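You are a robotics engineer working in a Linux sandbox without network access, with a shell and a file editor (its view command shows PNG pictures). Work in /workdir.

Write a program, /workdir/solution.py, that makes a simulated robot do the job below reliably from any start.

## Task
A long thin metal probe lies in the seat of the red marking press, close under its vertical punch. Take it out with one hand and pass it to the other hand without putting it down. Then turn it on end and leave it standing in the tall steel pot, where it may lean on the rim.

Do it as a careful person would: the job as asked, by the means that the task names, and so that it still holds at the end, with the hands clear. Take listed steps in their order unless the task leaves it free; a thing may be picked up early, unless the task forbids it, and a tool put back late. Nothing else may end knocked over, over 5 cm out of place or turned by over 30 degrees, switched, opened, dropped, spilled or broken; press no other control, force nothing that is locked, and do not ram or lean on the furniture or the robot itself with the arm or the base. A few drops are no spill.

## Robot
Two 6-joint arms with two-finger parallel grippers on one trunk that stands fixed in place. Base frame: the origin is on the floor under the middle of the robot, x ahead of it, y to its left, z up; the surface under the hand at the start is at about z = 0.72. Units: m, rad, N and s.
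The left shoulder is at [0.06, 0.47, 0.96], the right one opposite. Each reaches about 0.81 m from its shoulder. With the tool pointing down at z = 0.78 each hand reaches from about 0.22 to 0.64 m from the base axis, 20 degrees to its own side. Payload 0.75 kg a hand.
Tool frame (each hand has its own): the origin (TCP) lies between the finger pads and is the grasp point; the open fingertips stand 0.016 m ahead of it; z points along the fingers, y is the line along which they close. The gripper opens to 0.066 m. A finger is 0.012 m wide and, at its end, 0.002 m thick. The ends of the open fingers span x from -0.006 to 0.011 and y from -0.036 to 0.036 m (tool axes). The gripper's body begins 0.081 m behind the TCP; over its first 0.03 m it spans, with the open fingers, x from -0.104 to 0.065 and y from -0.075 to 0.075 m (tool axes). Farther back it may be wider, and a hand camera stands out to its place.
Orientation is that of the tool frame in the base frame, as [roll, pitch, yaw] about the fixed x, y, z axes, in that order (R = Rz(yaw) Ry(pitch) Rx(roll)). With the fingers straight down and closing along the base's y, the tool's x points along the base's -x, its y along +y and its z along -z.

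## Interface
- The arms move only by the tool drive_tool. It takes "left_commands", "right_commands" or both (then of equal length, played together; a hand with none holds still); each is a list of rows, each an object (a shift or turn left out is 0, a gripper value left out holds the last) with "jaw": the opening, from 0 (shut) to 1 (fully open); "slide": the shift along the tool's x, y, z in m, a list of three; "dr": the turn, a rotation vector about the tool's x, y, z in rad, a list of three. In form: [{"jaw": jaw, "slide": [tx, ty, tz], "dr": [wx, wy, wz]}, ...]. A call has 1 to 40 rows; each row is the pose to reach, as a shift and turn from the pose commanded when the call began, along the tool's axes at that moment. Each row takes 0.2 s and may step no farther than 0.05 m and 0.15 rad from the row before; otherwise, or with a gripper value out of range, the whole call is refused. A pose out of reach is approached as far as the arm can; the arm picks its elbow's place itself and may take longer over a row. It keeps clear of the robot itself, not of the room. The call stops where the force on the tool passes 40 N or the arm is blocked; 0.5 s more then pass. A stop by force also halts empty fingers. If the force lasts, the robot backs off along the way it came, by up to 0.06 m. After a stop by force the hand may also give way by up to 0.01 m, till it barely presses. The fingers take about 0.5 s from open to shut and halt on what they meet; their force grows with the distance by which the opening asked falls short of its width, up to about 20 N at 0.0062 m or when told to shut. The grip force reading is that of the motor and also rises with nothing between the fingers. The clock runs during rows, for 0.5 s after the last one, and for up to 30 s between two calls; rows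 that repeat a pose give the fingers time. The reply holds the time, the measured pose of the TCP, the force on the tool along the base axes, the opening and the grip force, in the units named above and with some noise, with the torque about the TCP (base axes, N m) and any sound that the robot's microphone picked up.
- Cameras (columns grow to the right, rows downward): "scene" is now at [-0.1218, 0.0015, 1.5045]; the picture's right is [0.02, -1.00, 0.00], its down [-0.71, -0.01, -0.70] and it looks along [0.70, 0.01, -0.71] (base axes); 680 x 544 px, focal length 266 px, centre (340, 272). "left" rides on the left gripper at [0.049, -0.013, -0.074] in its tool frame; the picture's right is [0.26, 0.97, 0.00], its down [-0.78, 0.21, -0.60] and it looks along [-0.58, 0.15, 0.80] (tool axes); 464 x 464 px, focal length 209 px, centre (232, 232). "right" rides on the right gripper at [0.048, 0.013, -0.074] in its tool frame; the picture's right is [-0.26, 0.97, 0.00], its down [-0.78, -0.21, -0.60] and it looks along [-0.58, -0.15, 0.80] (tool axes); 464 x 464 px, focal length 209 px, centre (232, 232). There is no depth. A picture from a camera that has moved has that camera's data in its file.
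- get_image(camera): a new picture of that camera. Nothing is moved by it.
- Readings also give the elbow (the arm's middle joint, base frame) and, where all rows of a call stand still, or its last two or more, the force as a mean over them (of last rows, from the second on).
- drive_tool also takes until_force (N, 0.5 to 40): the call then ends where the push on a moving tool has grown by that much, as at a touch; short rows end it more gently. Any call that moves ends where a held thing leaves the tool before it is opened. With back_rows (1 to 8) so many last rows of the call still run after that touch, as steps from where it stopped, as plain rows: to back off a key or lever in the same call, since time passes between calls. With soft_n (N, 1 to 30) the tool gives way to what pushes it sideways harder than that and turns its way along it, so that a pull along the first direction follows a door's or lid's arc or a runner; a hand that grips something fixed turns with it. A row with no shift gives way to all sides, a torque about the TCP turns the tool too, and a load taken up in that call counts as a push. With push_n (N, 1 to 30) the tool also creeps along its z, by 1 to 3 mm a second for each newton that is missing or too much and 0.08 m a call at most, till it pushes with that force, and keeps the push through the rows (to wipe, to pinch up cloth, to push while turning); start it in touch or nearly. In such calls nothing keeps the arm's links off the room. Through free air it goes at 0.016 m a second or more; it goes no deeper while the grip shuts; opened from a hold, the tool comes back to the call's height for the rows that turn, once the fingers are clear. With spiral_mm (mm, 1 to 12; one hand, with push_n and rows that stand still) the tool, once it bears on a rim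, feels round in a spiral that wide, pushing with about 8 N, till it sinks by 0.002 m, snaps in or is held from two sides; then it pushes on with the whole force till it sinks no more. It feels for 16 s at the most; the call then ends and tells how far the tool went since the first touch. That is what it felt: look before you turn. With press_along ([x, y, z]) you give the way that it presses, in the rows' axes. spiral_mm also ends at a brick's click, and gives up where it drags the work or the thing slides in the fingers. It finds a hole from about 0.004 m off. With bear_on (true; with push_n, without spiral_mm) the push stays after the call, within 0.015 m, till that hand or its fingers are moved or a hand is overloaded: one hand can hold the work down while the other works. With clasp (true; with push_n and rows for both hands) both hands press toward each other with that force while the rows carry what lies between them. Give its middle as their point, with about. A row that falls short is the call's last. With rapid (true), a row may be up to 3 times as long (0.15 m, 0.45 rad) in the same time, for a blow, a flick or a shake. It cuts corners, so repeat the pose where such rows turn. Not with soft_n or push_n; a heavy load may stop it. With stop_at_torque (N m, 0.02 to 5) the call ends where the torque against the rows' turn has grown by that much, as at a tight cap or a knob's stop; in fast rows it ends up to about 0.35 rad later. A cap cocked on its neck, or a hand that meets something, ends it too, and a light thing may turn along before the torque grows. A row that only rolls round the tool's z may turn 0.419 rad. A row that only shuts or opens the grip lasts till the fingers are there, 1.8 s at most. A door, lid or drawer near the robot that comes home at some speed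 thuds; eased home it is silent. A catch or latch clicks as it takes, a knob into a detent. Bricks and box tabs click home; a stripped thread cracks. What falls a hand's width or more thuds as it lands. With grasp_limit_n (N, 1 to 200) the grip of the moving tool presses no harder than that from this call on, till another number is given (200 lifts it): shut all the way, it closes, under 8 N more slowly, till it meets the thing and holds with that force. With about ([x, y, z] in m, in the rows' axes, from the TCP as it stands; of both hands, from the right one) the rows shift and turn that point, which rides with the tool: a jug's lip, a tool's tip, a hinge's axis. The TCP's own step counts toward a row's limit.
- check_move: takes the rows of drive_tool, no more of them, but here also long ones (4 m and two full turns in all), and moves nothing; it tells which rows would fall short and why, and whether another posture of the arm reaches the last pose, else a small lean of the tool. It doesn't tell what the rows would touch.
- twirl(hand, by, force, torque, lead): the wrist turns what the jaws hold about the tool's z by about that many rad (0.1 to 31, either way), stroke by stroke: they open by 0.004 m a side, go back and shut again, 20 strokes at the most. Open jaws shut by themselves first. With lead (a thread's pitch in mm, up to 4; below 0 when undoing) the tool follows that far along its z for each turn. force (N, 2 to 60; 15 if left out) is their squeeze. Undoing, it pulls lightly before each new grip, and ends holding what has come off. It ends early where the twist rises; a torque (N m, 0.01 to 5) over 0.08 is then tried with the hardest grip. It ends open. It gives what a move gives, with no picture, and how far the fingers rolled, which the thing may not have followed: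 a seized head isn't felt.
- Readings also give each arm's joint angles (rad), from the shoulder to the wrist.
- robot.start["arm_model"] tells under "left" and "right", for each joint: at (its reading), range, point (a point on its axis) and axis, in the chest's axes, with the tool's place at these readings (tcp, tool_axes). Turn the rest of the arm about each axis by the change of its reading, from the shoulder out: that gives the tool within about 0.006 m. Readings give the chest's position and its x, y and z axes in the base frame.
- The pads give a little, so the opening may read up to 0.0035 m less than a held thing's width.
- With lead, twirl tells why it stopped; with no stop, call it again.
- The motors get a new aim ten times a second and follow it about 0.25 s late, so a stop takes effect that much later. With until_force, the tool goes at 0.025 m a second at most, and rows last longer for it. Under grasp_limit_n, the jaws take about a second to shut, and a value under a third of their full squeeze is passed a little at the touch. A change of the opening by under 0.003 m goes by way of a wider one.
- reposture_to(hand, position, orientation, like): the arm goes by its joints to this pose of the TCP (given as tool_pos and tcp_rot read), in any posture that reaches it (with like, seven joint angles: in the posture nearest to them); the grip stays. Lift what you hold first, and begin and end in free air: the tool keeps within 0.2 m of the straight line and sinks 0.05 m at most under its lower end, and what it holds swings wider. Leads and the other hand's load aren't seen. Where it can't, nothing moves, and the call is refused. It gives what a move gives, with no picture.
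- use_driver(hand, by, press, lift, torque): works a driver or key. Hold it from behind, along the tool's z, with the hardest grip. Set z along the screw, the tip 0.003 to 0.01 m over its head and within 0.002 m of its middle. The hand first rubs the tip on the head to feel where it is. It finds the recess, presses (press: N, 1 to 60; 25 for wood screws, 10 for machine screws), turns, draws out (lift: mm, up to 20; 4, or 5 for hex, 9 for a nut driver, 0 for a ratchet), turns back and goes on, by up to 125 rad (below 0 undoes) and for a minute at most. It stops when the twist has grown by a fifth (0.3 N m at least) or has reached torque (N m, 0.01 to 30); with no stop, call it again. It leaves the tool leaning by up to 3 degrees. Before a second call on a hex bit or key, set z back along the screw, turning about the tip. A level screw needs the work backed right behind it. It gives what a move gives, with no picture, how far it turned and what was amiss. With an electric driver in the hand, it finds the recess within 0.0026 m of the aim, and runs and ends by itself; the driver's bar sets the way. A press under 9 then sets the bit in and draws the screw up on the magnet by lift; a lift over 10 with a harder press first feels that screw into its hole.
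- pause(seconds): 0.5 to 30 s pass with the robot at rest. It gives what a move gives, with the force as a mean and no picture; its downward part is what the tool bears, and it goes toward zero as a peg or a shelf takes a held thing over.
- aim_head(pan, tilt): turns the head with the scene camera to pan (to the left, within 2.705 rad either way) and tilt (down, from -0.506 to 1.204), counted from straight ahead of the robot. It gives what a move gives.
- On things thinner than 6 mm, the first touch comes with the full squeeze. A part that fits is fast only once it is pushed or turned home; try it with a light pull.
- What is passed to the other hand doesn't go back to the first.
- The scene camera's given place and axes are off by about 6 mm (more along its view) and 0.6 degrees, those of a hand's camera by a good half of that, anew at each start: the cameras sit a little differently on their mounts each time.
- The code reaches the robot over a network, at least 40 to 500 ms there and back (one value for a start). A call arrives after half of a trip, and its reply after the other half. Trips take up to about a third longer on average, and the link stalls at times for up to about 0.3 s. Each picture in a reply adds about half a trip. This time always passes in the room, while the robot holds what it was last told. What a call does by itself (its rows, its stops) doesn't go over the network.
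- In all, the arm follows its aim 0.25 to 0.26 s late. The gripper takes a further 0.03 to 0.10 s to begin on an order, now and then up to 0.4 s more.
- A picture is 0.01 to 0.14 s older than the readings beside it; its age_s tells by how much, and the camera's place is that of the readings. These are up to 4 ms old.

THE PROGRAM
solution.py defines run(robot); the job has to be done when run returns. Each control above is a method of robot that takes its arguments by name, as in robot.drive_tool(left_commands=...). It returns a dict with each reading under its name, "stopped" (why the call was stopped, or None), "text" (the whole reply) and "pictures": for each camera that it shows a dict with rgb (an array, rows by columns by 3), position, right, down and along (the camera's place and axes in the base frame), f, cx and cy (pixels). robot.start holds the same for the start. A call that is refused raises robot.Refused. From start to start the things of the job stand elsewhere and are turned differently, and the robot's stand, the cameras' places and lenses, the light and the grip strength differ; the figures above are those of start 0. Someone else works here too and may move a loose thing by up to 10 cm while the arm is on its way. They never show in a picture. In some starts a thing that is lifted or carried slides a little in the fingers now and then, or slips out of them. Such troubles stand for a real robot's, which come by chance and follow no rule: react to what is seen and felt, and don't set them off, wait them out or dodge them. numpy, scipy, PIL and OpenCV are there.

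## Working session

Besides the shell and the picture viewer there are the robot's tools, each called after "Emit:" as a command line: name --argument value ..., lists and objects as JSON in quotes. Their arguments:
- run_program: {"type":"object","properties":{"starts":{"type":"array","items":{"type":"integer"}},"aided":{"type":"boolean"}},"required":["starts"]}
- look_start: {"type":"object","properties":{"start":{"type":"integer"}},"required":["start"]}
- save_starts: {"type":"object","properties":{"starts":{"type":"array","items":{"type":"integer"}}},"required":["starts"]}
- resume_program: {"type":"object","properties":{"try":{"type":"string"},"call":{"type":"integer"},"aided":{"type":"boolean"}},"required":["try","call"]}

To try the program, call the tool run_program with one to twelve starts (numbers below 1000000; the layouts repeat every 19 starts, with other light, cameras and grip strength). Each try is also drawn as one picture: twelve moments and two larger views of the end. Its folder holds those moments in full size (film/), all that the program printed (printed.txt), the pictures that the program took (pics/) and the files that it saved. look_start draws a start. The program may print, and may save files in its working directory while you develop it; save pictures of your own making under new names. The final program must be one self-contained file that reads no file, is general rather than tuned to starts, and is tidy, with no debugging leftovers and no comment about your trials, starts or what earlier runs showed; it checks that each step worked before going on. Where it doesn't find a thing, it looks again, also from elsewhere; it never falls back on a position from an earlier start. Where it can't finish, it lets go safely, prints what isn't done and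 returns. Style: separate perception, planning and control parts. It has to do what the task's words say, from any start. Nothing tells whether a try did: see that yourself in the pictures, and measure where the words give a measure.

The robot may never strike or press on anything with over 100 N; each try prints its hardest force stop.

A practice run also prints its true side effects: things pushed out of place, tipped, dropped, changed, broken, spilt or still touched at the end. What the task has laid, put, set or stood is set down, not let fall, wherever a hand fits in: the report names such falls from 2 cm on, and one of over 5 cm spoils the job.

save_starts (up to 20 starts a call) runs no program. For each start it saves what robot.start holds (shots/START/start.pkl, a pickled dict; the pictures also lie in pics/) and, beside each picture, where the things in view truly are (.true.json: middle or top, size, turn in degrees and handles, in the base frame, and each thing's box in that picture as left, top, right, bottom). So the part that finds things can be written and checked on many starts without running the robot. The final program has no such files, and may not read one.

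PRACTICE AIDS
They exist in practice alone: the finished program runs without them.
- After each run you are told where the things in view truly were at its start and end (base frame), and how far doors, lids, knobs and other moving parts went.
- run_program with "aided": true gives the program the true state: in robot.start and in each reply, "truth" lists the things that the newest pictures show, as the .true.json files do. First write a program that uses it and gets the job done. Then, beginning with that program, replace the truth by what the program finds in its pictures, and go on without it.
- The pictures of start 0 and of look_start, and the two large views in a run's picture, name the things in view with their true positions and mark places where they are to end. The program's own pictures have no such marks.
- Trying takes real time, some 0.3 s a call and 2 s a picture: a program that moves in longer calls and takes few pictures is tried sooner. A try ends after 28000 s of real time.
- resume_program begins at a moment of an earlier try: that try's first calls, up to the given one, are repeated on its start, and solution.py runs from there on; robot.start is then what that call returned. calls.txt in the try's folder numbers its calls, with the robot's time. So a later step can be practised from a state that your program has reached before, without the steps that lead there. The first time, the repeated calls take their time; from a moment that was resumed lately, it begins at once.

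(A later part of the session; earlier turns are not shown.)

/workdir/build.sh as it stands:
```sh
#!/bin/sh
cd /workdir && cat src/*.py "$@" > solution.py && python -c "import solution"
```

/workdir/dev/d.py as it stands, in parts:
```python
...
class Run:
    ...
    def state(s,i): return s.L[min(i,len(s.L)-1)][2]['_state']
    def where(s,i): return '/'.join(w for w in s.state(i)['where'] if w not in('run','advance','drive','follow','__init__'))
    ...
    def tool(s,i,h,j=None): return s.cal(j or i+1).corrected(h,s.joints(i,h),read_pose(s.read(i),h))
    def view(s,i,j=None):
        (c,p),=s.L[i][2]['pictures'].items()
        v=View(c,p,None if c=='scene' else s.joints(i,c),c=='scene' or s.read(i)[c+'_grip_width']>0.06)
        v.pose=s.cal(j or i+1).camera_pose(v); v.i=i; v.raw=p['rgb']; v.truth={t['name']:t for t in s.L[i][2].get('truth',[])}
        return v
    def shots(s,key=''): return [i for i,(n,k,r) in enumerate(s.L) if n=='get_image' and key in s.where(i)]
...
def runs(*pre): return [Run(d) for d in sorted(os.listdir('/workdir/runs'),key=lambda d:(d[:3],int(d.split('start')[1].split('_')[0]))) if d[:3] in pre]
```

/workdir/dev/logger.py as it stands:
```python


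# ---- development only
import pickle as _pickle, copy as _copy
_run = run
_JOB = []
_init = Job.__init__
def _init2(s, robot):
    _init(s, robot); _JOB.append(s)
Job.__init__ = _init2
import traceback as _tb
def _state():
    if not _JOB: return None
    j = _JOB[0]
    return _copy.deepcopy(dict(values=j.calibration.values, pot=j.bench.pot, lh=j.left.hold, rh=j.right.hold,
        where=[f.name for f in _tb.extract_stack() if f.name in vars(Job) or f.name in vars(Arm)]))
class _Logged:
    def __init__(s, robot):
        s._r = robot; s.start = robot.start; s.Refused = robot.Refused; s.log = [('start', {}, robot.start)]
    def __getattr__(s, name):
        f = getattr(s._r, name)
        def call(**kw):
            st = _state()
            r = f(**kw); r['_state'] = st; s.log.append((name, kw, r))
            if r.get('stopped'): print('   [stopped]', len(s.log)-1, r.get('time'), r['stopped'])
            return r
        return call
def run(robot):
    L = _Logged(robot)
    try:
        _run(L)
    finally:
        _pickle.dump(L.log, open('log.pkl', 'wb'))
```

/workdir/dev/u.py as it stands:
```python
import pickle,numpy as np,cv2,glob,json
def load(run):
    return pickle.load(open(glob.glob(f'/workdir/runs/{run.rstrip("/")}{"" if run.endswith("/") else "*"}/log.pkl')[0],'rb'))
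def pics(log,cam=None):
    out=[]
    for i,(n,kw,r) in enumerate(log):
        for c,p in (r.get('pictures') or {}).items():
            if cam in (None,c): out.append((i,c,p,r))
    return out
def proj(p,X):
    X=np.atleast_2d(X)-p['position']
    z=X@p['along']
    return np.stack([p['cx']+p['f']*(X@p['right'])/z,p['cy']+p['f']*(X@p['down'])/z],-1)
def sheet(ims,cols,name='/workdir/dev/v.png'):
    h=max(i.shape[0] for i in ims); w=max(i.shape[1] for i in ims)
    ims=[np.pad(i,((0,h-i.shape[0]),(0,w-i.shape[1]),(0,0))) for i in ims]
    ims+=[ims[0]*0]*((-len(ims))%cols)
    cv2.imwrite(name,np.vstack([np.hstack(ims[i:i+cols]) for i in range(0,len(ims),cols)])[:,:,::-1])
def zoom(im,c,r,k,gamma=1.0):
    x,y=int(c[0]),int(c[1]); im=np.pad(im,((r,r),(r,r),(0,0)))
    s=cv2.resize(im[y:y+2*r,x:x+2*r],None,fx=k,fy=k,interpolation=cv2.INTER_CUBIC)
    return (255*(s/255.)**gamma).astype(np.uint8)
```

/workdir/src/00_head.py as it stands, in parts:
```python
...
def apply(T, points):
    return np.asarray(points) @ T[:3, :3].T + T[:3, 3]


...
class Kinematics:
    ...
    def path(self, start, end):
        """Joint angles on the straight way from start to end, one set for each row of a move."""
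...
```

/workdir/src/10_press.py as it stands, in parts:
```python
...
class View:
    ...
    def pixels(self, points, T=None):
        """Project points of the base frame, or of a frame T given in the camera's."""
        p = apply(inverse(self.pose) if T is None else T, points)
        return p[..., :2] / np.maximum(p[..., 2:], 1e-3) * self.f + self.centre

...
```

View /workdir/runs/017_start48/film.png

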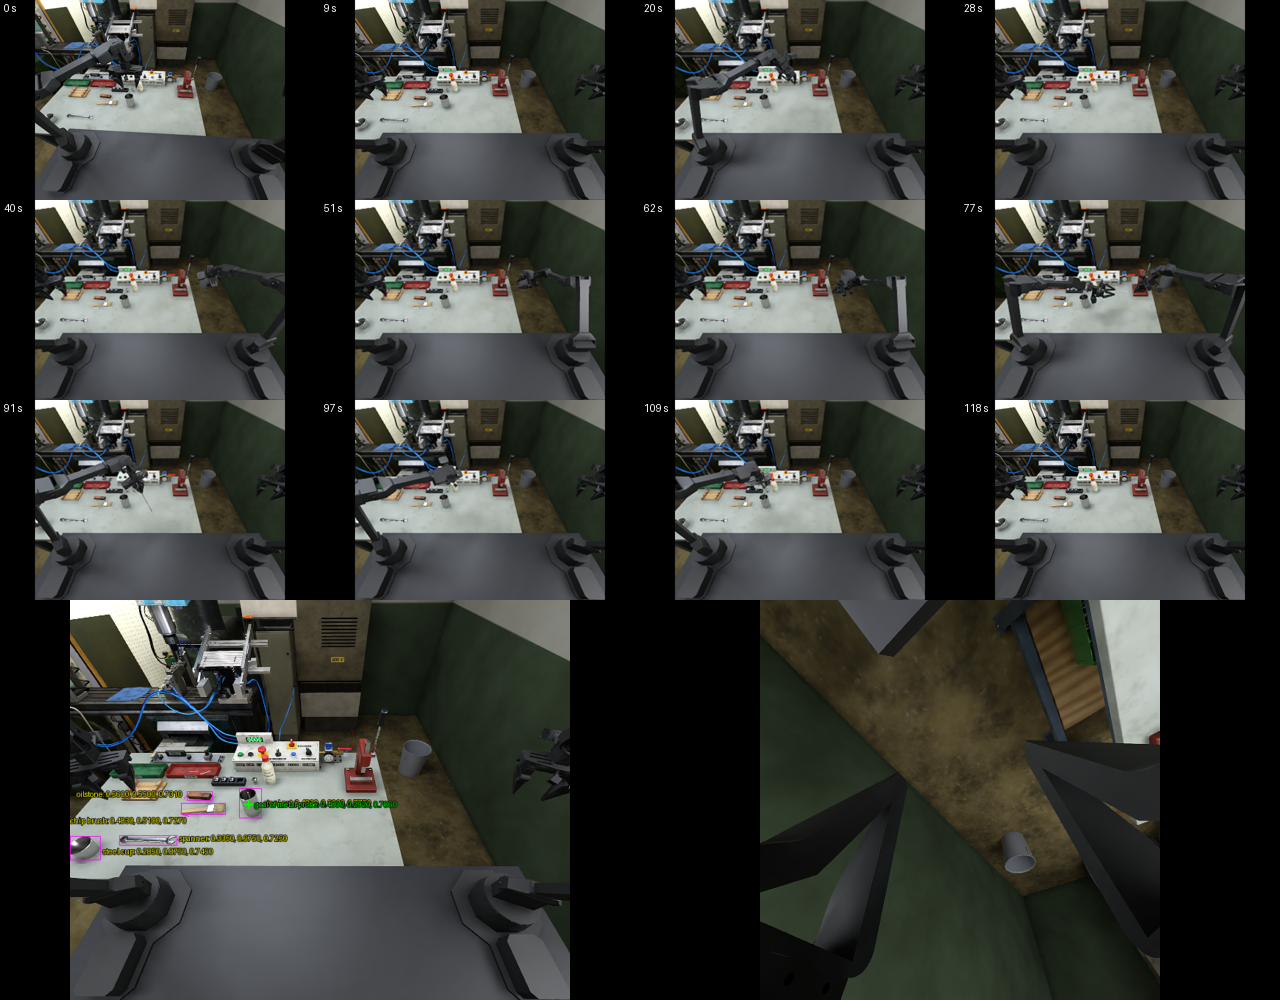

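Emit:
run_program --starts '[47,49,50,51,52,53,54,55,56,1007,20311,654321]'

```text
start 47: the program ran to its end; ended at 140 s after 69 calls; force stops 0; side effects: none; picture: runs/018_start47/film.png
truly, at the start (base frame, m): metal probe middle [0.68, -0.335, 0.762], turned -90.0 degrees; steel pot middle [0.377, 0.173, 0.775], turned -146.0 degrees; lid middle [0.636, -0.025, 0.863], turned -90.0 degrees; press lever middle [0.684, -0.369, 1.01], turned to -0.0 degrees (shut 0.0, open 85.0); collet middle [0.621, 0.152, 0.741], turned -90.0 degrees; oil bottle middle [0.636, -0.025, 0.794], turned -90.0 degrees; collet middle [0.621, 0.045, 0.738], turned -90.0 degrees; collet middle [0.621, 0.188, 0.741], turned -90.0 degrees; collet rack middle [0.621, 0.17, 0.731], turned -90.0 degrees; press ram middle [0.68, -0.335, 0.892], slid to -0.0 (shut 0.0, open 0.038); collet middle [0.621, 0.225, 0.741], turned -90.0 degrees; chip brush middle [0.533, 0.36, 0.727], turned -84.0 degrees
truly, at the end (base frame, m): metal probe middle [0.382, 0.192, 0.816], turned -105.0 degrees; steel pot middle [0.377, 0.173, 0.775], turned -146.0 degrees; spanner middle [0.385, 0.525, 0.725], turned -90.0 degrees; steel cup middle [0.335, 0.725, 0.745], turned -90.0 degrees; press lever middle [0.684, -0.369, 1.01], turned to -0.0 degrees (shut 0.0, open 85.0)
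truly, parts that move: press lever turns from 0 (shut) to 85 (open) degrees: -0 at the start, -0 to -0 on the way, -0 at the end; press ram slides from 0 (shut) to 38 (open) mm: -0 at the start, -0 to -0 on the way, -0 at the end; spindle start button slides from 0 (shut) to 4 (open) mm: -0 at the start, -0 to -0 on the way, -0 at the end; spindle stop button slides from 0 (shut) to 4 (open) mm: -0 at the start, -0 to -0 on the way, -0 at the end; emergency stop slides from 0 (shut) to 8 (open) mm: 0 at the start, 0 to 0 on the way, 0 at the end; spindle speed dial turns from 0 (shut) to 120 (open) degrees: 60 at the start, 60 to 60 on the way, 60 at the end; probe feed button slides from 0 (shut) to 4 (open) mm: -0 at the start, -0 to -0 on the way, -0 at the end; right bench drawer slides from 0 (shut) to 340 (open) mm: 0 at the start, 0 to 0 on the way, 0 at the end
Done: the probe stands in the pot.

start 49: the program ran to its end; ended at 138 s after 79 calls; force stops 0; side effects: none; picture: runs/018_start49/film.png
truly, at the start (base frame, m): metal probe middle [0.68, -0.335, 0.762], turned -90.0 degrees; steel pot middle [0.436, 0.118, 0.775], turned 136.0 degrees; press lever middle [0.684, -0.369, 1.01], turned to -0.0 degrees (shut 0.0, open 85.0); press ram middle [0.68, -0.335, 0.892], slid to -0.0 (shut 0.0, open 0.038)
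truly, at the end (base frame, m): metal probe middle [0.438, 0.138, 0.815], turned -99.0 degrees; steel pot middle [0.436, 0.118, 0.775], turned 136.0 degrees; spanner middle [0.385, 0.525, 0.725], turned -90.0 degrees; steel cup middle [0.335, 0.725, 0.745], turned -90.0 degrees; press lever middle [0.684, -0.369, 1.01], turned to -0.0 degrees (shut 0.0, open 85.0)
truly, parts that move: press lever turns from 0 (shut) to 85 (open) degrees: -0 at the start, -0 to -0 on the way, -0 at the end; press ram slides from 0 (shut) to 38 (open) mm: -0 at the start, -0 to -0 on the way, -0 at the end; spindle stop button slides from 0 (shut) to 4 (open) mm: -0 at the start, -0 to -0 on the way, -0 at the end; emergency stop slides from 0 (shut) to 8 (open) mm: 0 at the start, 0 to 0 on the way, 0 at the end; spindle start button slides from 0 (shut) to 4 (open) mm: -0 at the start, -0 to -0 on the way, -0 at the end; spindle speed dial turns from 0 (shut) to 120 (open) degrees: 60 at the start, 60 to 60 on the way, 60 at the end; probe feed button slides from 0 (shut) to 4 (open) mm: -0 at the start, -0 to -0 on the way, -0 at the end; right bench drawer slides from 0 (shut) to 340 (open) mm: 0 at the start, 0 to 0 on the way, 0 at the end
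Done: the probe stands in the pot.

start 50: the program ran to its end; ended at 128 s after 68 calls; force stops 0; side effects: none; picture: runs/018_start50/film.png
truly, at the start (base frame, m): metal probe middle [0.58, -0.335, 0.762], turned -90.0 degrees; steel pot middle [0.372, 0.07, 0.775], turned 81.0 degrees; press lever middle [0.584, -0.369, 1.01], turned to -0.0 degrees (shut 0.0, open 85.0); press ram middle [0.58, -0.335, 0.892], slid to -0.0 (shut 0.0, open 0.038); lid middle [0.615, 0.013, 0.863], turned -90.0 degrees; oil bottle middle [0.615, 0.013, 0.794], turned -90.0 degrees
truly, at the end (base frame, m): metal probe middle [0.375, 0.089, 0.815], turned -100.0 degrees; steel pot middle [0.372, 0.07, 0.775], turned 81.0 degrees; spanner middle [0.285, 0.525, 0.725], turned -90.0 degrees; steel cup middle [0.235, 0.725, 0.745], turned -90.0 degrees; press lever middle [0.584, -0.369, 1.01], turned to -0.0 degrees (shut 0.0, open 85.0); chip brush middle [0.433, 0.36, 0.727], turned -84.0 degrees; press ram middle [0.58, -0.335, 0.892], slid to -0.0 (shut 0.0, open 0.038); oilstone middle [0.51, 0.4, 0.731], turned -95.0 degrees; probe rest middle [0.545, 0.67, 0.736], turned -90.0 degrees
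truly, parts that move: press lever turns from 0 (shut) to 85 (open) degrees: -0 at the start, -0 to -0 on the way, -0 at the end; press ram slides from 0 (shut) to 38 (open) mm: -0 at the start, -0 to -0 on the way, -0 at the end; emergency stop slides from 0 (shut) to 8 (open) mm: 0 at the start, 0 to 0 on the way, 0 at the end; spindle stop button slides from 0 (shut) to 4 (open) mm: -0 at the start, -0 to -0 on the way, -0 at the end; spindle start button slides from 0 (shut) to 4 (open) mm: -0 at the start, -0 to -0 on the way, -0 at the end; probe feed button slides from 0 (shut) to 4 (open) mm: -0 at the start, -0 to -0 on the way, -0 at the end; spindle speed dial turns from 0 (shut) to 120 (open) degrees: 60 at the start, 60 to 60 on the way, 60 at the end; clamp valve turns from 0 (shut) to 60 (open) degrees: 0 at the start, 0 to 0 on the way, 0 at the end
Done: the probe stands in the pot.

start 51: the program ran to its end; ended at 117 s after 60 calls; force stops 0; side effects: none; picture: runs/018_start51/film.png
truly, at the start (base frame, m): metal probe middle [0.68, -0.235, 0.762], turned -90.0 degrees; steel pot middle [0.43, 0.202, 0.775], turned -28.0 degrees
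truly, at the end (base frame, m): metal probe middle [0.429, 0.221, 0.816], turned -88.0 degrees; steel pot middle [0.43, 0.202, 0.775], turned -28.0 degrees; spanner middle [0.385, 0.625, 0.725], turned -90.0 degrees; steel cup middle [0.335, 0.825, 0.745], turned -90.0 degrees; chip brush middle [0.533, 0.46, 0.727], turned -84.0 degrees
truly, parts that move: emergency stop slides from 0 (shut) to 8 (open) mm: 0 at the start, 0 to 0 on the way, 0 at the end; spindle speed dial turns from 0 (shut) to 120 (open) degrees: 60 at the start, 60 to 60 on the way, 60 at the end; spindle stop button slides from 0 (shut) to 4 (open) mm: -0 at the start, -0 to -0 on the way, -0 at the end; probe feed button slides from 0 (shut) to 4 (open) mm: -0 at the start, -0 to -0 on the way, -0 at the end; press ram slides from 0 (shut) to 38 (open) mm: -0 at the start, -0 to -0 on the way, -0 at the end; press lever turns from 0 (shut) to 85 (open) degrees: -0 at the start, -0 to -0 on the way, -0 at the end; right bench drawer slides from 0 (shut) to 340 (open) mm: 0 at the start, 0 to 0 on the way, 0 at the end; clamp valve turns from 0 (shut) to 60 (open) degrees: 0 at the start, 0 to 0 on the way, 0 at the end
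Done: the probe stands in the pot.

start 52: the program ran to its end; ended at 139 s after 65 calls; force stops 0; side effects: none; picture: runs/018_start52/film.png
truly, at the start (base frame, m): metal probe middle [0.68, -0.235, 0.762], turned -90.0 degrees; steel pot middle [0.416, 0.095, 0.775], turned 101.0 degrees; press lever middle [0.684, -0.269, 1.01], turned to -0.0 degrees (shut 0.0, open 85.0); press ram middle [0.68, -0.235, 0.892], slid to -0.0 (shut 0.0, open 0.038)
truly, at the end (base frame, m): metal probe middle [0.421, 0.114, 0.815], turned -106.0 degrees; steel pot middle [0.416, 0.095, 0.775], turned 101.0 degrees; spanner middle [0.385, 0.625, 0.725], turned -90.0 degrees; steel cup middle [0.335, 0.825, 0.745], turned -90.0 degrees; chip brush middle [0.533, 0.46, 0.727], turned -84.0 degrees; oilstone middle [0.61, 0.5, 0.731], turned -95.0 degrees
truly, parts that move: press lever turns from 0 (shut) to 85 (open) degrees: -0 at the start, -0 to -0 on the way, -0 at the end; press ram slides from 0 (shut) to 38 (open) mm: -0 at the start, -0 to -0 on the way, -0 at the end; emergency stop slides from 0 (shut) to 8 (open) mm: 0 at the start, 0 to 0 on the way, 0 at the end; spindle speed dial turns from 0 (shut) to 120 (open) degrees: 60 at the start, 60 to 60 on the way, 60 at the end; spindle stop button slides from 0 (shut) to 4 (open) mm: -0 at the start, -0 to -0 on the way, -0 at the end; probe feed button slides from 0 (shut) to 4 (open) mm: -0 at the start, -0 to -0 on the way, -0 at the end; right bench drawer slides from 0 (shut) to 340 (open) mm: 0 at the start, 0 to 0 on the way, 0 at the end; clamp valve turns from 0 (shut) to 60 (open) degrees: 0 at the start, 0 to 0 on the way, 0 at the end
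Done: the probe stands in the pot.

start 53: the program ran to its end; ended at 121 s after 63 calls; force stops 0; side effects: none; picture: runs/018_start53/film.png
truly, at the start (base frame, m): metal probe middle [0.63, -0.185, 0.762], turned -90.0 degrees; steel pot middle [0.334, 0.164, 0.775], turned 137.0 degrees; press lever middle [0.634, -0.219, 1.01], turned to -0.0 degrees (shut 0.0, open 85.0); press ram middle [0.63, -0.185, 0.892], slid to -0.0 (shut 0.0, open 0.038); lid middle [0.665, -0.034, 0.863], turned -90.0 degrees
truly, at the end (base frame, m): metal probe middle [0.336, 0.183, 0.815], turned -98.0 degrees; steel pot middle [0.334, 0.164, 0.775], turned 137.0 degrees; spanner middle [0.335, 0.675, 0.725], turned -90.0 degrees; chip brush middle [0.483, 0.51, 0.727], turned -84.0 degrees; oilstone middle [0.56, 0.55, 0.731], turned -95.0 degrees; steel cup middle [0.285, 0.875, 0.745], turned -90.0 degrees
truly, parts that move: press lever turns from 0 (shut) to 85 (open) degrees: -0 at the start, -0 to -0 on the way, -0 at the end; press ram slides from 0 (shut) to 38 (open) mm: -0 at the start, -0 to -0 on the way, -0 at the end; left bench drawer slides from 0 (shut) to 340 (open) mm: 0 at the start, 0 to 0 on the way, 0 at the end; spindle speed dial turns from 0 (shut) to 120 (open) degrees: 60 at the start, 60 to 60 on the way, 60 at the end; emergency stop slides from 0 (shut) to 8 (open) mm: 0 at the start, 0 to 0 on the way, 0 at the end; probe feed button slides from 0 (shut) to 4 (open) mm: -0 at the start, -0 to -0 on the way, -0 at the end; clamp valve turns from 0 (shut) to 60 (open) degrees: 0 at the start, 0 to 0 on the way, 0 at the end; spindle stop button slides from 0 (shut) to 4 (open) mm: -0 at the start,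 -0 to -0 on the way, -0 at the end
Done: the probe stands in the pot.

start 54: the program ran to its end; ended at 127 s after 63 calls; force stops 0; side effects: none; picture: runs/018_start54/film.png
truly, at the start (base frame, m): metal probe middle [0.68, -0.335, 0.762], turned -90.0 degrees; steel pot middle [0.43, 0.127, 0.775], turned 175.0 degrees; lid middle [0.617, -0.025, 0.863], turned -90.0 degrees
truly, at the end (base frame, m): metal probe middle [0.435, 0.146, 0.815], turned -106.0 degrees; steel pot middle [0.43, 0.127, 0.775], turned 174.0 degrees; spanner middle [0.385, 0.525, 0.725], turned -90.0 degrees; steel cup middle [0.335, 0.725, 0.745], turned -90.0 degrees; press lever middle [0.684, -0.369, 1.01], turned to -0.0 degrees (shut 0.0, open 85.0)
truly, parts that move: press lever turns from 0 (shut) to 85 (open) degrees: -0 at the start, -0 to -0 on the way, -0 at the end; spindle stop button slides from 0 (shut) to 4 (open) mm: -0 at the start, -0 to -0 on the way, -0 at the end; spindle start button slides from 0 (shut) to 4 (open) mm: -0 at the start, -0 to -0 on the way, -0 at the end; emergency stop slides from 0 (shut) to 8 (open) mm: 0 at the start, 0 to 0 on the way, 0 at the end; spindle speed dial turns from 0 (shut) to 120 (open) degrees: 60 at the start, 60 to 60 on the way, 60 at the end; probe feed button slides from 0 (shut) to 4 (open) mm: -0 at the start, -0 to -0 on the way, -0 at the end; clamp valve turns from 0 (shut) to 60 (open) degrees: 0 at the start, 0 to 0 on the way, 0 at the end; press ram slides from 0 (shut) to 38 (open) mm: -0 at the start, -0 to -0 on the way, -0 at the end
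Done: the probe stands in the pot.

start 55: the program ran to its end; ended at 134 s after 66 calls; force stops 0; side effects: none; picture: runs/018_start55/film.png
truly, at the start (base frame, m): metal probe middle [0.68, -0.235, 0.762], turned -90.0 degrees; steel pot middle [0.382, 0.162, 0.775], turned 12.0 degrees; press lever middle [0.684, -0.269, 1.01], turned to -0.0 degrees (shut 0.0, open 85.0); press ram middle [0.68, -0.235, 0.892], slid to -0.0 (shut 0.0, open 0.038)
truly, at the end (base frame, m): metal probe middle [0.384, 0.181, 0.816], turned -101.0 degrees; steel pot middle [0.382, 0.162, 0.775], turned 12.0 degrees; spanner middle [0.385, 0.625, 0.725], turned -90.0 degrees; chip brush middle [0.533, 0.46, 0.727], turned -84.0 degrees; steel cup middle [0.335, 0.825, 0.745], turned -90.0 degrees
truly, parts that move: press lever turns from 0 (shut) to 85 (open) degrees: -0 at the start, -0 to -0 on the way, -0 at the end; press ram slides from 0 (shut) to 38 (open) mm: -0 at the start, -0 to -0 on the way, -0 at the end; emergency stop slides from 0 (shut) to 8 (open) mm: 0 at the start, 0 to 0 on the way, 0 at the end; spindle speed dial turns from 0 (shut) to 120 (open) degrees: 60 at the start, 60 to 60 on the way, 60 at the end; spindle stop button slides from 0 (shut) to 4 (open) mm: -0 at the start, -0 to -0 on the way, -0 at the end; probe feed button slides from 0 (shut) to 4 (open) mm: -0 at the start, -0 to -0 on the way, -0 at the end; right bench drawer slides from 0 (shut) to 340 (open) mm: 0 at the start, 0 to 0 on the way, 0 at the end; clamp valve turns from 0 (shut) to 60 (open) degrees: 0 at the start, 0 to 0 on the way, 0 at the end
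Done: the probe stands in the pot.

start 56: the program ran to its end; ended at 122 s after 65 calls; force stops 0; side effects: none; picture: runs/018_start56/film.png
truly, at the start (base frame, m): metal probe middle [0.63, -0.185, 0.762], turned -90.0 degrees; steel pot middle [0.375, 0.219, 0.775], turned 149.0 degrees; lid middle [0.665, 0.065, 0.863], turned -90.0 degrees; collet middle [0.65, 0.242, 0.741], turned -90.0 degrees; collet middle [0.65, 0.278, 0.741], turned -90.0 degrees; collet middle [0.65, 0.135, 0.738], turned -90.0 degrees; collet rack middle [0.65, 0.26, 0.731], turned -90.0 degrees; oil bottle middle [0.665, 0.065, 0.794], turned -90.0 degrees; collet middle [0.65, 0.315, 0.741], turned -90.0 degrees; chip brush middle [0.483, 0.51, 0.727], turned -84.0 degrees
truly, at the end (base frame, m): metal probe middle [0.357, 0.212, 0.815], turned 19.0 degrees; steel pot middle [0.375, 0.219, 0.775], turned 149.0 degrees; spanner middle [0.335, 0.675, 0.725], turned -90.0 degrees; chip brush middle [0.483, 0.51, 0.727], turned -84.0 degrees; oilstone middle [0.56, 0.55, 0.731], turned -95.0 degrees; steel cup middle [0.285, 0.875, 0.745], turned -90.0 degrees
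truly, parts that move: spindle speed dial turns from 0 (shut) to 120 (open) degrees: 60 at the start, 60 to 60 on the way, 60 at the end; probe feed button slides from 0 (shut) to 4 (open) mm: -0 at the start, -0 to -0 on the way, -0 at the end; emergency stop slides from 0 (shut) to 8 (open) mm: 0 at the start, 0 to 0 on the way, 0 at the end; clamp valve turns from 0 (shut) to 60 (open) degrees: 0 at the start, 0 to 0 on the way, 0 at the end; spindle stop button slides from 0 (shut) to 4 (open) mm: -0 at the start, -0 to -0 on the way, -0 at the end; press ram slides from 0 (shut) to 38 (open) mm: -0 at the start, -0 to -0 on the way, -0 at the end; press lever turns from 0 (shut) to 85 (open) degrees: -0 at the start, -0 to -0 on the way, -0 at the end; pressure knob turns from 0 (shut) to 180 (open) degrees: 90 at the start, 90 to 90 on the way, 90 at the end
Done: the probe stands in the pot.

start 1007: the program ran to its end; ended at 122 s after 64 calls; force stops 0; side effects: none; picture: runs/018_start1007/film.png
truly, at the start (base frame, m): metal probe middle [0.63, -0.185, 0.762], turned -90.0 degrees; steel pot middle [0.477, 0.102, 0.775], turned -72.0 degrees; lid middle [0.665, 0.018, 0.863], turned -90.0 degrees; collet middle [0.65, 0.195, 0.741], turned -90.0 degrees; oil bottle middle [0.665, 0.018, 0.794], turned -90.0 degrees; collet middle [0.65, 0.088, 0.738], turned -90.0 degrees; collet middle [0.65, 0.232, 0.741], turned -90.0 degrees; collet rack middle [0.65, 0.213, 0.731], turned -90.0 degrees; collet middle [0.65, 0.268, 0.741], turned -90.0 degrees
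truly, at the end (base frame, m): metal probe middle [0.48, 0.121, 0.815], turned -94.0 degrees; steel pot middle [0.477, 0.102, 0.775], turned -72.0 degrees; spanner middle [0.335, 0.675, 0.725], turned -90.0 degrees; chip brush middle [0.483, 0.51, 0.727], turned -84.0 degrees; oilstone middle [0.56, 0.55, 0.731], turned -95.0 degrees
truly, parts that move: spindle speed dial turns from 0 (shut) to 120 (open) degrees: 60 at the start, 60 to 60 on the way, 60 at the end; emergency stop slides from 0 (shut) to 8 (open) mm: 0 at the start, 0 to 0 on the way, 0 at the end; probe feed button slides from 0 (shut) to 4 (open) mm: -0 at the start, -0 to -0 on the way, -0 at the end; clamp valve turns from 0 (shut) to 60 (open) degrees: 0 at the start, 0 to 0 on the way, 0 at the end; spindle stop button slides from 0 (shut) to 4 (open) mm: -0 at the start, -0 to -0 on the way, -0 at the end; spindle start button slides from 0 (shut) to 4 (open) mm: -0 at the start, -0 to -0 on the way, -0 at the end; press lever turns from 0 (shut) to 85 (open) degrees: -0 at the start, -0 to -0 on the way, -0 at the end; press ram slides from 0 (shut) to 38 (open) mm: -0 at the start, -0 to -0 on the way, -0 at the end
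Done: the probe stands in the pot.

start 20311: the program ran to its end; ended at 132 s after 65 calls; force stops 0; side effects: none; picture: runs/018_start20311/film.png
truly, at the start (base frame, m): metal probe middle [0.63, -0.185, 0.762], turned -90.0 degrees; steel pot middle [0.477, 0.102, 0.775], turned -72.0 degrees; press lever middle [0.634, -0.219, 1.01], turned to -0.0 degrees (shut 0.0, open 85.0); press ram middle [0.63, -0.185, 0.892], slid to -0.0 (shut 0.0, open 0.038); lid middle [0.665, 0.018, 0.863], turned -90.0 degrees; oil bottle middle [0.665, 0.018, 0.794], turned -90.0 degrees
truly, at the end (base frame, m): metal probe middle [0.476, 0.121, 0.816], turned -87.0 degrees; steel pot middle [0.477, 0.102, 0.775], turned -72.0 degrees; spanner middle [0.335, 0.675, 0.725], turned -90.0 degrees; chip brush middle [0.483, 0.51, 0.727], turned -84.0 degrees; oilstone middle [0.56, 0.55, 0.731], turned -95.0 degrees
truly, parts that move: press lever turns from 0 (shut) to 85 (open) degrees: -0 at the start, -0 to -0 on the way, -0 at the end; press ram slides from 0 (shut) to 38 (open) mm: -0 at the start, -0 to -0 on the way, -0 at the end; left bench drawer slides from 0 (shut) to 340 (open) mm: 0 at the start, 0 to 0 on the way, 0 at the end; spindle speed dial turns from 0 (shut) to 120 (open) degrees: 60 at the start, 60 to 60 on the way, 60 at the end; emergency stop slides from 0 (shut) to 8 (open) mm: 0 at the start, 0 to 0 on the way, 0 at the end; probe feed button slides from 0 (shut) to 4 (open) mm: -0 at the start, -0 to -0 on the way, -0 at the end; clamp valve turns from 0 (shut) to 60 (open) degrees: 0 at the start, 0 to 0 on the way, 0 at the end; spindle stop button slides from 0 (shut) to 4 (open) mm: -0 at the start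, -0 to -0 on the way, -0 at the end
Done: the probe stands in the pot.

start 654321: the program ran to its end; ended at 145 s after 65 calls; force stops 0; side effects: none; picture: runs/018_start654321/film.png
truly, at the start (base frame, m): metal probe middle [0.63, -0.185, 0.762], turned -90.0 degrees; steel pot middle [0.375, 0.219, 0.775], turned 150.0 degrees; press lever middle [0.634, -0.219, 1.01], turned to -0.0 degrees (shut 0.0, open 85.0); press ram middle [0.63, -0.185, 0.892], slid to -0.0 (shut 0.0, open 0.038); lid middle [0.665, 0.065, 0.863], turned -90.0 degrees; oil bottle middle [0.665, 0.065, 0.794], turned -90.0 degrees; collet middle [0.65, 0.135, 0.738], turned -90.0 degrees; collet middle [0.65, 0.242, 0.741], turned -90.0 degrees; collet middle [0.65, 0.279, 0.741], turned -90.0 degrees; collet rack middle [0.65, 0.26, 0.731], turned -90.0 degrees
truly, at the end (base frame, m): metal probe middle [0.357, 0.213, 0.815], turned 16.0 degrees; steel pot middle [0.375, 0.219, 0.775], turned 149.0 degrees; spanner middle [0.335, 0.675, 0.725], turned -90.0 degrees; chip brush middle [0.483, 0.51, 0.727], turned -84.0 degrees; oilstone middle [0.56, 0.55, 0.731], turned -95.0 degrees; steel cup middle [0.285, 0.875, 0.745], turned -90.0 degrees
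truly, parts that move: press lever turns from 0 (shut) to 85 (open) degrees: -0 at the start, -0 to -0 on the way, -0 at the end; press ram slides from 0 (shut) to 38 (open) mm: -0 at the start, -0 to -0 on the way, -0 at the end; left bench drawer slides from 0 (shut) to 340 (open) mm: 0 at the start, 0 to 0 on the way, 0 at the end; spindle speed dial turns from 0 (shut) to 120 (open) degrees: 60 at the start, 60 to 60 on the way, 60 at the end; emergency stop slides from 0 (shut) to 8 (open) mm: 0 at the start, 0 to 0 on the way, 0 at the end; probe feed button slides from 0 (shut) to 4 (open) mm: -0 at the start, -0 to -0 on the way, -0 at the end; clamp valve turns from 0 (shut) to 60 (open) degrees: 0 at the start, 0 to 0 on the way, 0 at the end; spindle stop button slides from 0 (shut) to 4 (open) mm: -0 at the start, -0 to -0 on the way, -0 at the end
Done: the probe stands in the pot.
```

```bash
cd /workdir/dev && python - <<'E'
import glob,cv2,numpy as np,os
from u import sheet
ims=[]
for d in sorted(glob.glob('/workdir/runs/01[78]_*'),key=lambda d:(d.split('/')[-1][:3],int(d.split('start')[1]))):
    f=sorted(glob.glob(d+'/pics/*left.png'))
    im=cv2.imread(f[-1])[20:230,130:370,::-1].copy()
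    cv2.putText(im,d.split('start')[1],(4,16),0,0.55,(255,0,0),2); ims.append(im)
    print(os.path.basename(d),len(f),end='; ')
sheet(ims,6)
E
echo; cut -c1-110 ../runs/018_start49/calls.txt | sed -n 20,82p
```

```text
017_start38 12; 017_start39 14; 017_start40 12; 017_start41 15; 017_start42 12; 017_start43 13; 017_start44 13; 017_start45 12; 017_start46 14; 017_start48 12; 018_start47 14; 018_start49 20; 018_start50 14; 018_start51 12; 018_start52 12; 018_start53 12; 018_start54 12; 018_start55 14; 018_start56 12; 018_start1007 12; 018_start20311 12; 018_start654321 12; 
20 41.5 s get_image
21 46.5 s drive_tool
22 51.1 s drive_tool
23 51.2 s get_image
24 53.6 s drive_tool
25 53.7 s get_image
26 55.5 s drive_tool
27 57.3 s drive_tool
28 58.9 s drive_tool
29 60.3 s drive_tool
30 61.6 s drive_tool
31 62.7 s drive_tool
32 64.8 s drive_tool
33 67.0 s drive_tool
34 70.6 s drive_tool
35 75.2 s drive_tool
36 75.3 s get_image
37 77.8 s drive_tool
38 77.9 s get_image
39 80.2 s drive_tool
40 81.8 s drive_tool
41 83.2 s drive_tool
42 85.2 s drive_tool
43 89.6 s drive_tool
44 89.7 s get_image
45 94.5 s drive_tool
46 98.5 s drive_tool
47 100.1 s drive_tool
48 100.2 s get_image
49 101.9 s drive_tool
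50 101.9 s get_image
51 103.6 s drive_tool
52 103.7 s get_image
53 105.4 s drive_tool
54 105.5 s get_image
55 107.2 s drive_tool
56 107.3 s get_image
57 109.0 s drive_tool
58 109.1 s get_image
59 110.8 s drive_tool
60 110.9 s get_image
61 112.5 s drive_tool
62 112.6 s get_image
63 114.3 s drive_tool
64 114.4 s get_image
65 116.1 s drive_tool
66 117.2 s drive_tool
67 117.3 s get_image
68 119.8 s drive_tool
69 119.9 s get_image
70 121.8 s drive_tool
71 123.3 s drive_tool
72 124.9 s drive_tool
73 127.3 s drive_tool
74 130.3 s drive_tool
75 130.4 s get_image
76 132.3 s drive_tool
77 132.5 s get_image
78 137.3 s drive_tool
79 138.3 s drive_tool
```

View /workdir/dev/v.png

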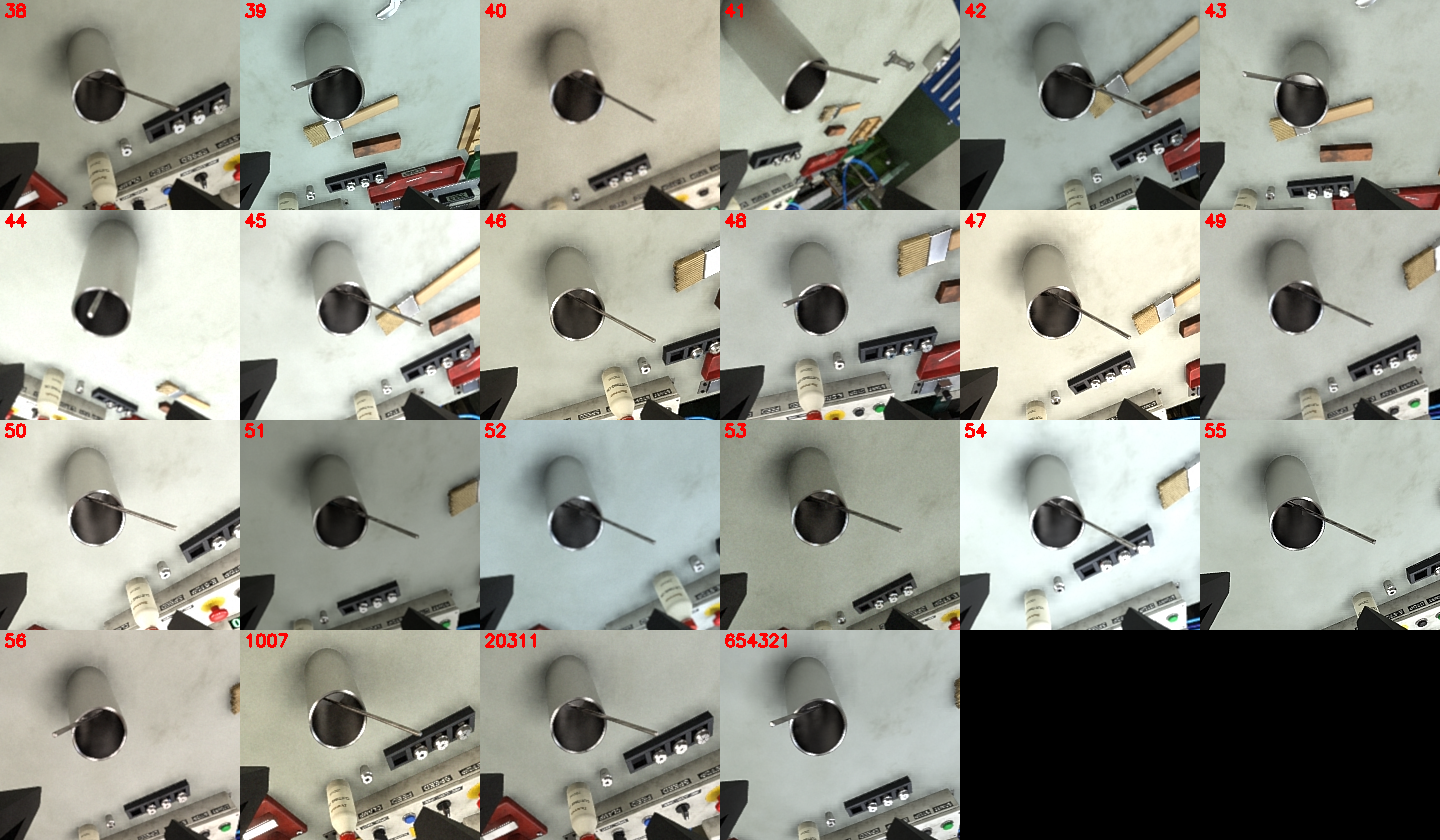

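```bash
cd /workdir && cp solution.py dev/final_22of22.py && ./build.sh dev/logger.py && cd dev && python - <<'E'
import glob,cv2
from u import sheet
f=sorted(glob.glob('/workdir/runs/018_start49/pics/*left.png'))
print([x.split('/')[-1] for x in f])
ims=[]
for x in f[-14:-2]:
    im=cv2.imread(x)[:330,:,::-1].copy(); cv2.putText(im,x.split('/')[-1],(4,16),0,0.55,(255,0,0),2); ims.append(im)
sheet(ims,4)
E
```

```text
['000_left.png', '011_left.png', '014_left.png', '016_left.png', '047_left.png', '050_left.png', '058_left.png', '063_left.png', '065_left.png', '067_left.png', '070_left.png', '072_left.png', '074_left.png', '077_left.png', '079_left.png', '081_left.png', '085_left.png', '087_left.png', '094_left.png', '097_left.png']
```

View /workdir/dev/v.png

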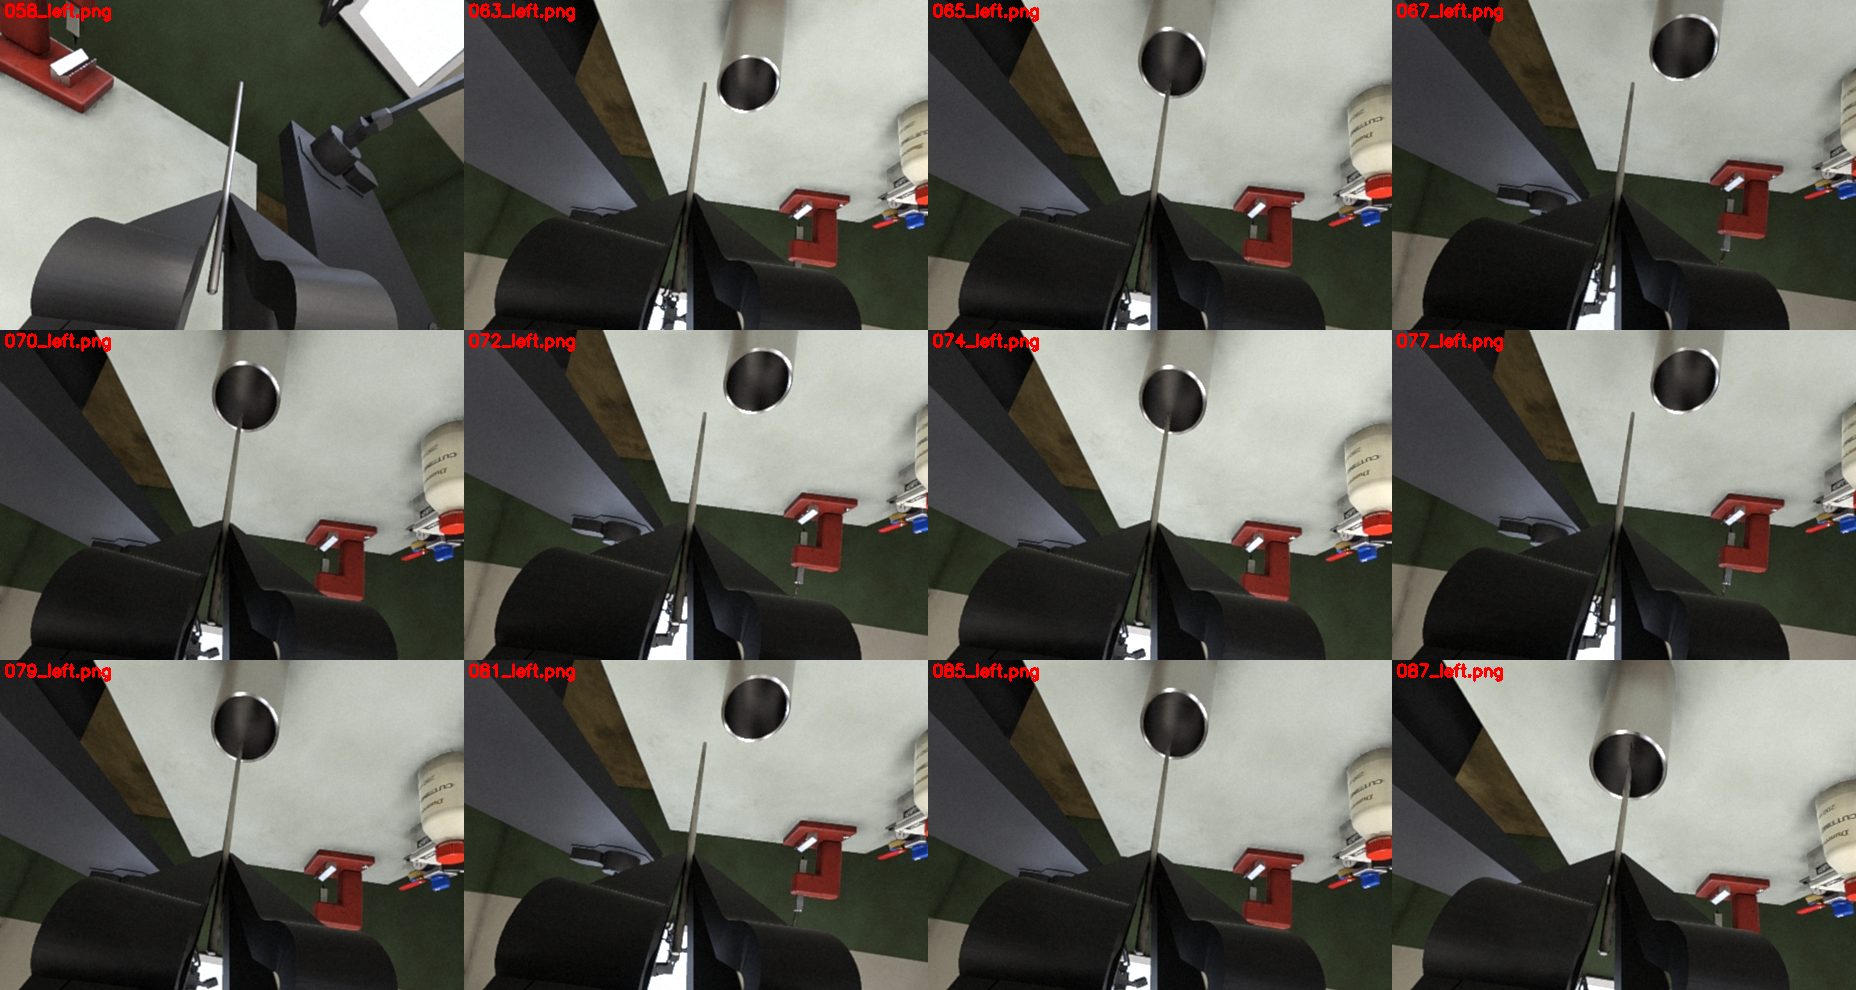

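Emit:
run_program --starts '[49]' --aided true

```text
start 49: the program ran to its end; ended at 131 s after 71 calls; force stops 0; side effects: none; picture: runs/019_start49/film.png
truly, at the start (base frame, m): metal probe middle [0.68, -0.335, 0.762], turned -90.0 degrees; steel pot middle [0.436, 0.118, 0.775], turned 136.0 degrees; press lever middle [0.684, -0.369, 1.01], turned to -0.0 degrees (shut 0.0, open 85.0); press ram middle [0.68, -0.335, 0.892], slid to -0.0 (shut 0.0, open 0.038)
truly, at the end (base frame, m): metal probe middle [0.437, 0.138, 0.816], turned -102.0 degrees; steel pot middle [0.436, 0.118, 0.775], turned 136.0 degrees; spanner middle [0.385, 0.525, 0.725], turned -90.0 degrees; steel cup middle [0.335, 0.725, 0.745], turned -90.0 degrees; press lever middle [0.684, -0.369, 1.01], turned to -0.0 degrees (shut 0.0, open 85.0)
truly, parts that move: press lever turns from 0 (shut) to 85 (open) degrees: -0 at the start, -0 to -0 on the way, -0 at the end; press ram slides from 0 (shut) to 38 (open) mm: -0 at the start, -0 to -0 on the way, -0 at the end; spindle stop button slides from 0 (shut) to 4 (open) mm: -0 at the start, -0 to -0 on the way, -0 at the end; emergency stop slides from 0 (shut) to 8 (open) mm: 0 at the start, 0 to 0 on the way, 0 at the end; spindle start button slides from 0 (shut) to 4 (open) mm: -0 at the start, -0 to -0 on the way, -0 at the end; spindle speed dial turns from 0 (shut) to 120 (open) degrees: 60 at the start, 60 to 60 on the way, 60 at the end; probe feed button slides from 0 (shut) to 4 (open) mm: -0 at the start, -0 to -0 on the way, -0 at the end; right bench drawer slides from 0 (shut) to 340 (open) mm: 0 at the start, 0 to 0 on the way, 0 at the end
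Done: the probe stands in the pot.
```

```bash
cd /workdir/dev && cat > t58.py <<'E'
from d import *
for R in runs(*sys.argv[1:]):
    S=[i for i in R.shots() if 'left' in R.L[i][2]['pictures'] and ('track_pot' in R.where(i) or R.where(i).startswith('hand_over/look'))]
    if not S: continue
    out=[]
    for i in S:
        a,b=R.state(i),R.state(i+1)
        if a['lh'] is None or b['lh'] is None: continue
        v=R.view(i); T=R.tool(i,'left')
        out.append(f"px{v.pixels(apply(T,b['lh'][1]))[1]:.0f} d{np.linalg.norm(b['lh'][1]-a['lh'][1])*1e3:.0f} p{np.linalg.norm(b['pot']-a['pot'])*1e3:.0f} |")
    print(R.name.ljust(12),*out)
E
python t58.py 019 016 015 014 009
```

```text
009_start12  px80 d4 p0 | px80 d2 p9 | px80 d0 p0 |
009_start13  px74 d2 p0 | px75 d3 p13 | px77 d1 p0 |
009_start20  px89 d3 p0 | px81 d7 p12 | px91 d11 p0 |
009_start21  px85 d3 p0 | px86 d1 p3 | px86 d0 p1 |
009_start22  px81 d2 p0 | px92 d10 p22 | px81 d10 p1 |
009_start23  px83 d2 p0 | px84 d2 p8 | px83 d0 p1 |
009_start24  px78 d2 p0 | px78 d0 p4 | px73 d4 p1 |
009_start25  px85 d4 p0 | px93 d8 p20 | px94 d2 p1 |
009_start26  px81 d2 p0 | px80 d2 p3 | px71 d8 p1 |
009_start27  px79 d3 p0 | px54 d20 p19 | px82 d22 p0 | px81 d1 p0 | px68 d10 p1 |
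014_start28  px78 d2 p0 | px83 d4 p5 | px84 d1 p0 |
014_start29  px85 d5 p0 | px85 d1 p6 | px85 d0 p0 |
014_start30  px85 d2 p0 | px97 d11 p14 | px97 d0 p1 |
014_start31  px73 d2 p0 | px74 d1 p7 | px74 d1 p0 |
014_start32  px82 d2 p0 | px90 d7 p8 | px89 d1 p0 |
014_start33  px81 d4 p0 | px83 d2 p12 | px83 d0 p0 |
014_start34  px83 d3 p0 | px89 d7 p6 | px89 d0 p1 |
014_start35  px83 d3 p0 | px84 d3 p3 | px85 d1 p1 |
014_start36  px83 d1 p0 | px85 d4 p8 | px85 d0 p0 |
014_start37  px79 d1 p0 | px80 d2 p11 | px71 d7 p1 |
015_start19  px79 d2 p0 | px79 d2 p1 | px79 d0 p1 |
015_start20  px93 d8 p0 | px91 d2 p3 | px93 d3 p0 |
015_start22  px80 d3 p0 | px94 d12 p3 | px83 d9 p1 |
015_start23  px81 d2 p0 | px81 d1 p1 | px81 d0 p1 |
015_start25  px80 d2 p0 | px80 d1 p4 | px81 d1 p1 |
015_start27  px79 d4 p0 | px81 d2 p5 | px69 d9 p1 |
015_start29  px80 d1 p0 | px81 d2 p2 | px53 d20 p0 | px81 d21 p0 | px80 d1 p0 |
015_start31  px73 d4 p0 | px74 d2 p2 | px61 d10 p0 |
016_start0   px76 d2 p0 | px-158 d0 p0 | px-160 d0 p0 |
016_start1   px80 d3 p0 | px80 d2 p24 | px80 d0 p1 |
016_start3   px78 d2 p0 | px92 d16 p21 | px85 d7 p1 |
016_start4   px89 d5 p0 | px-133 d0 p0 | px-133 d0 p0 |
016_start6   px89 d5 p0 | px90 d2 p11 | px92 d1 p1 |
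016_start13  px76 d4 p0 | px-6114 d0 p0 | px-5987 d0 p0 | px-6428 d0 p0 |
019_start49  px85 d2 p0 | px86 d0 p8 | px55 d23 p1 | px87 d24 p1 | px57 d22 p1 | px87 d22 p1 | px87 d0 p1 |
```

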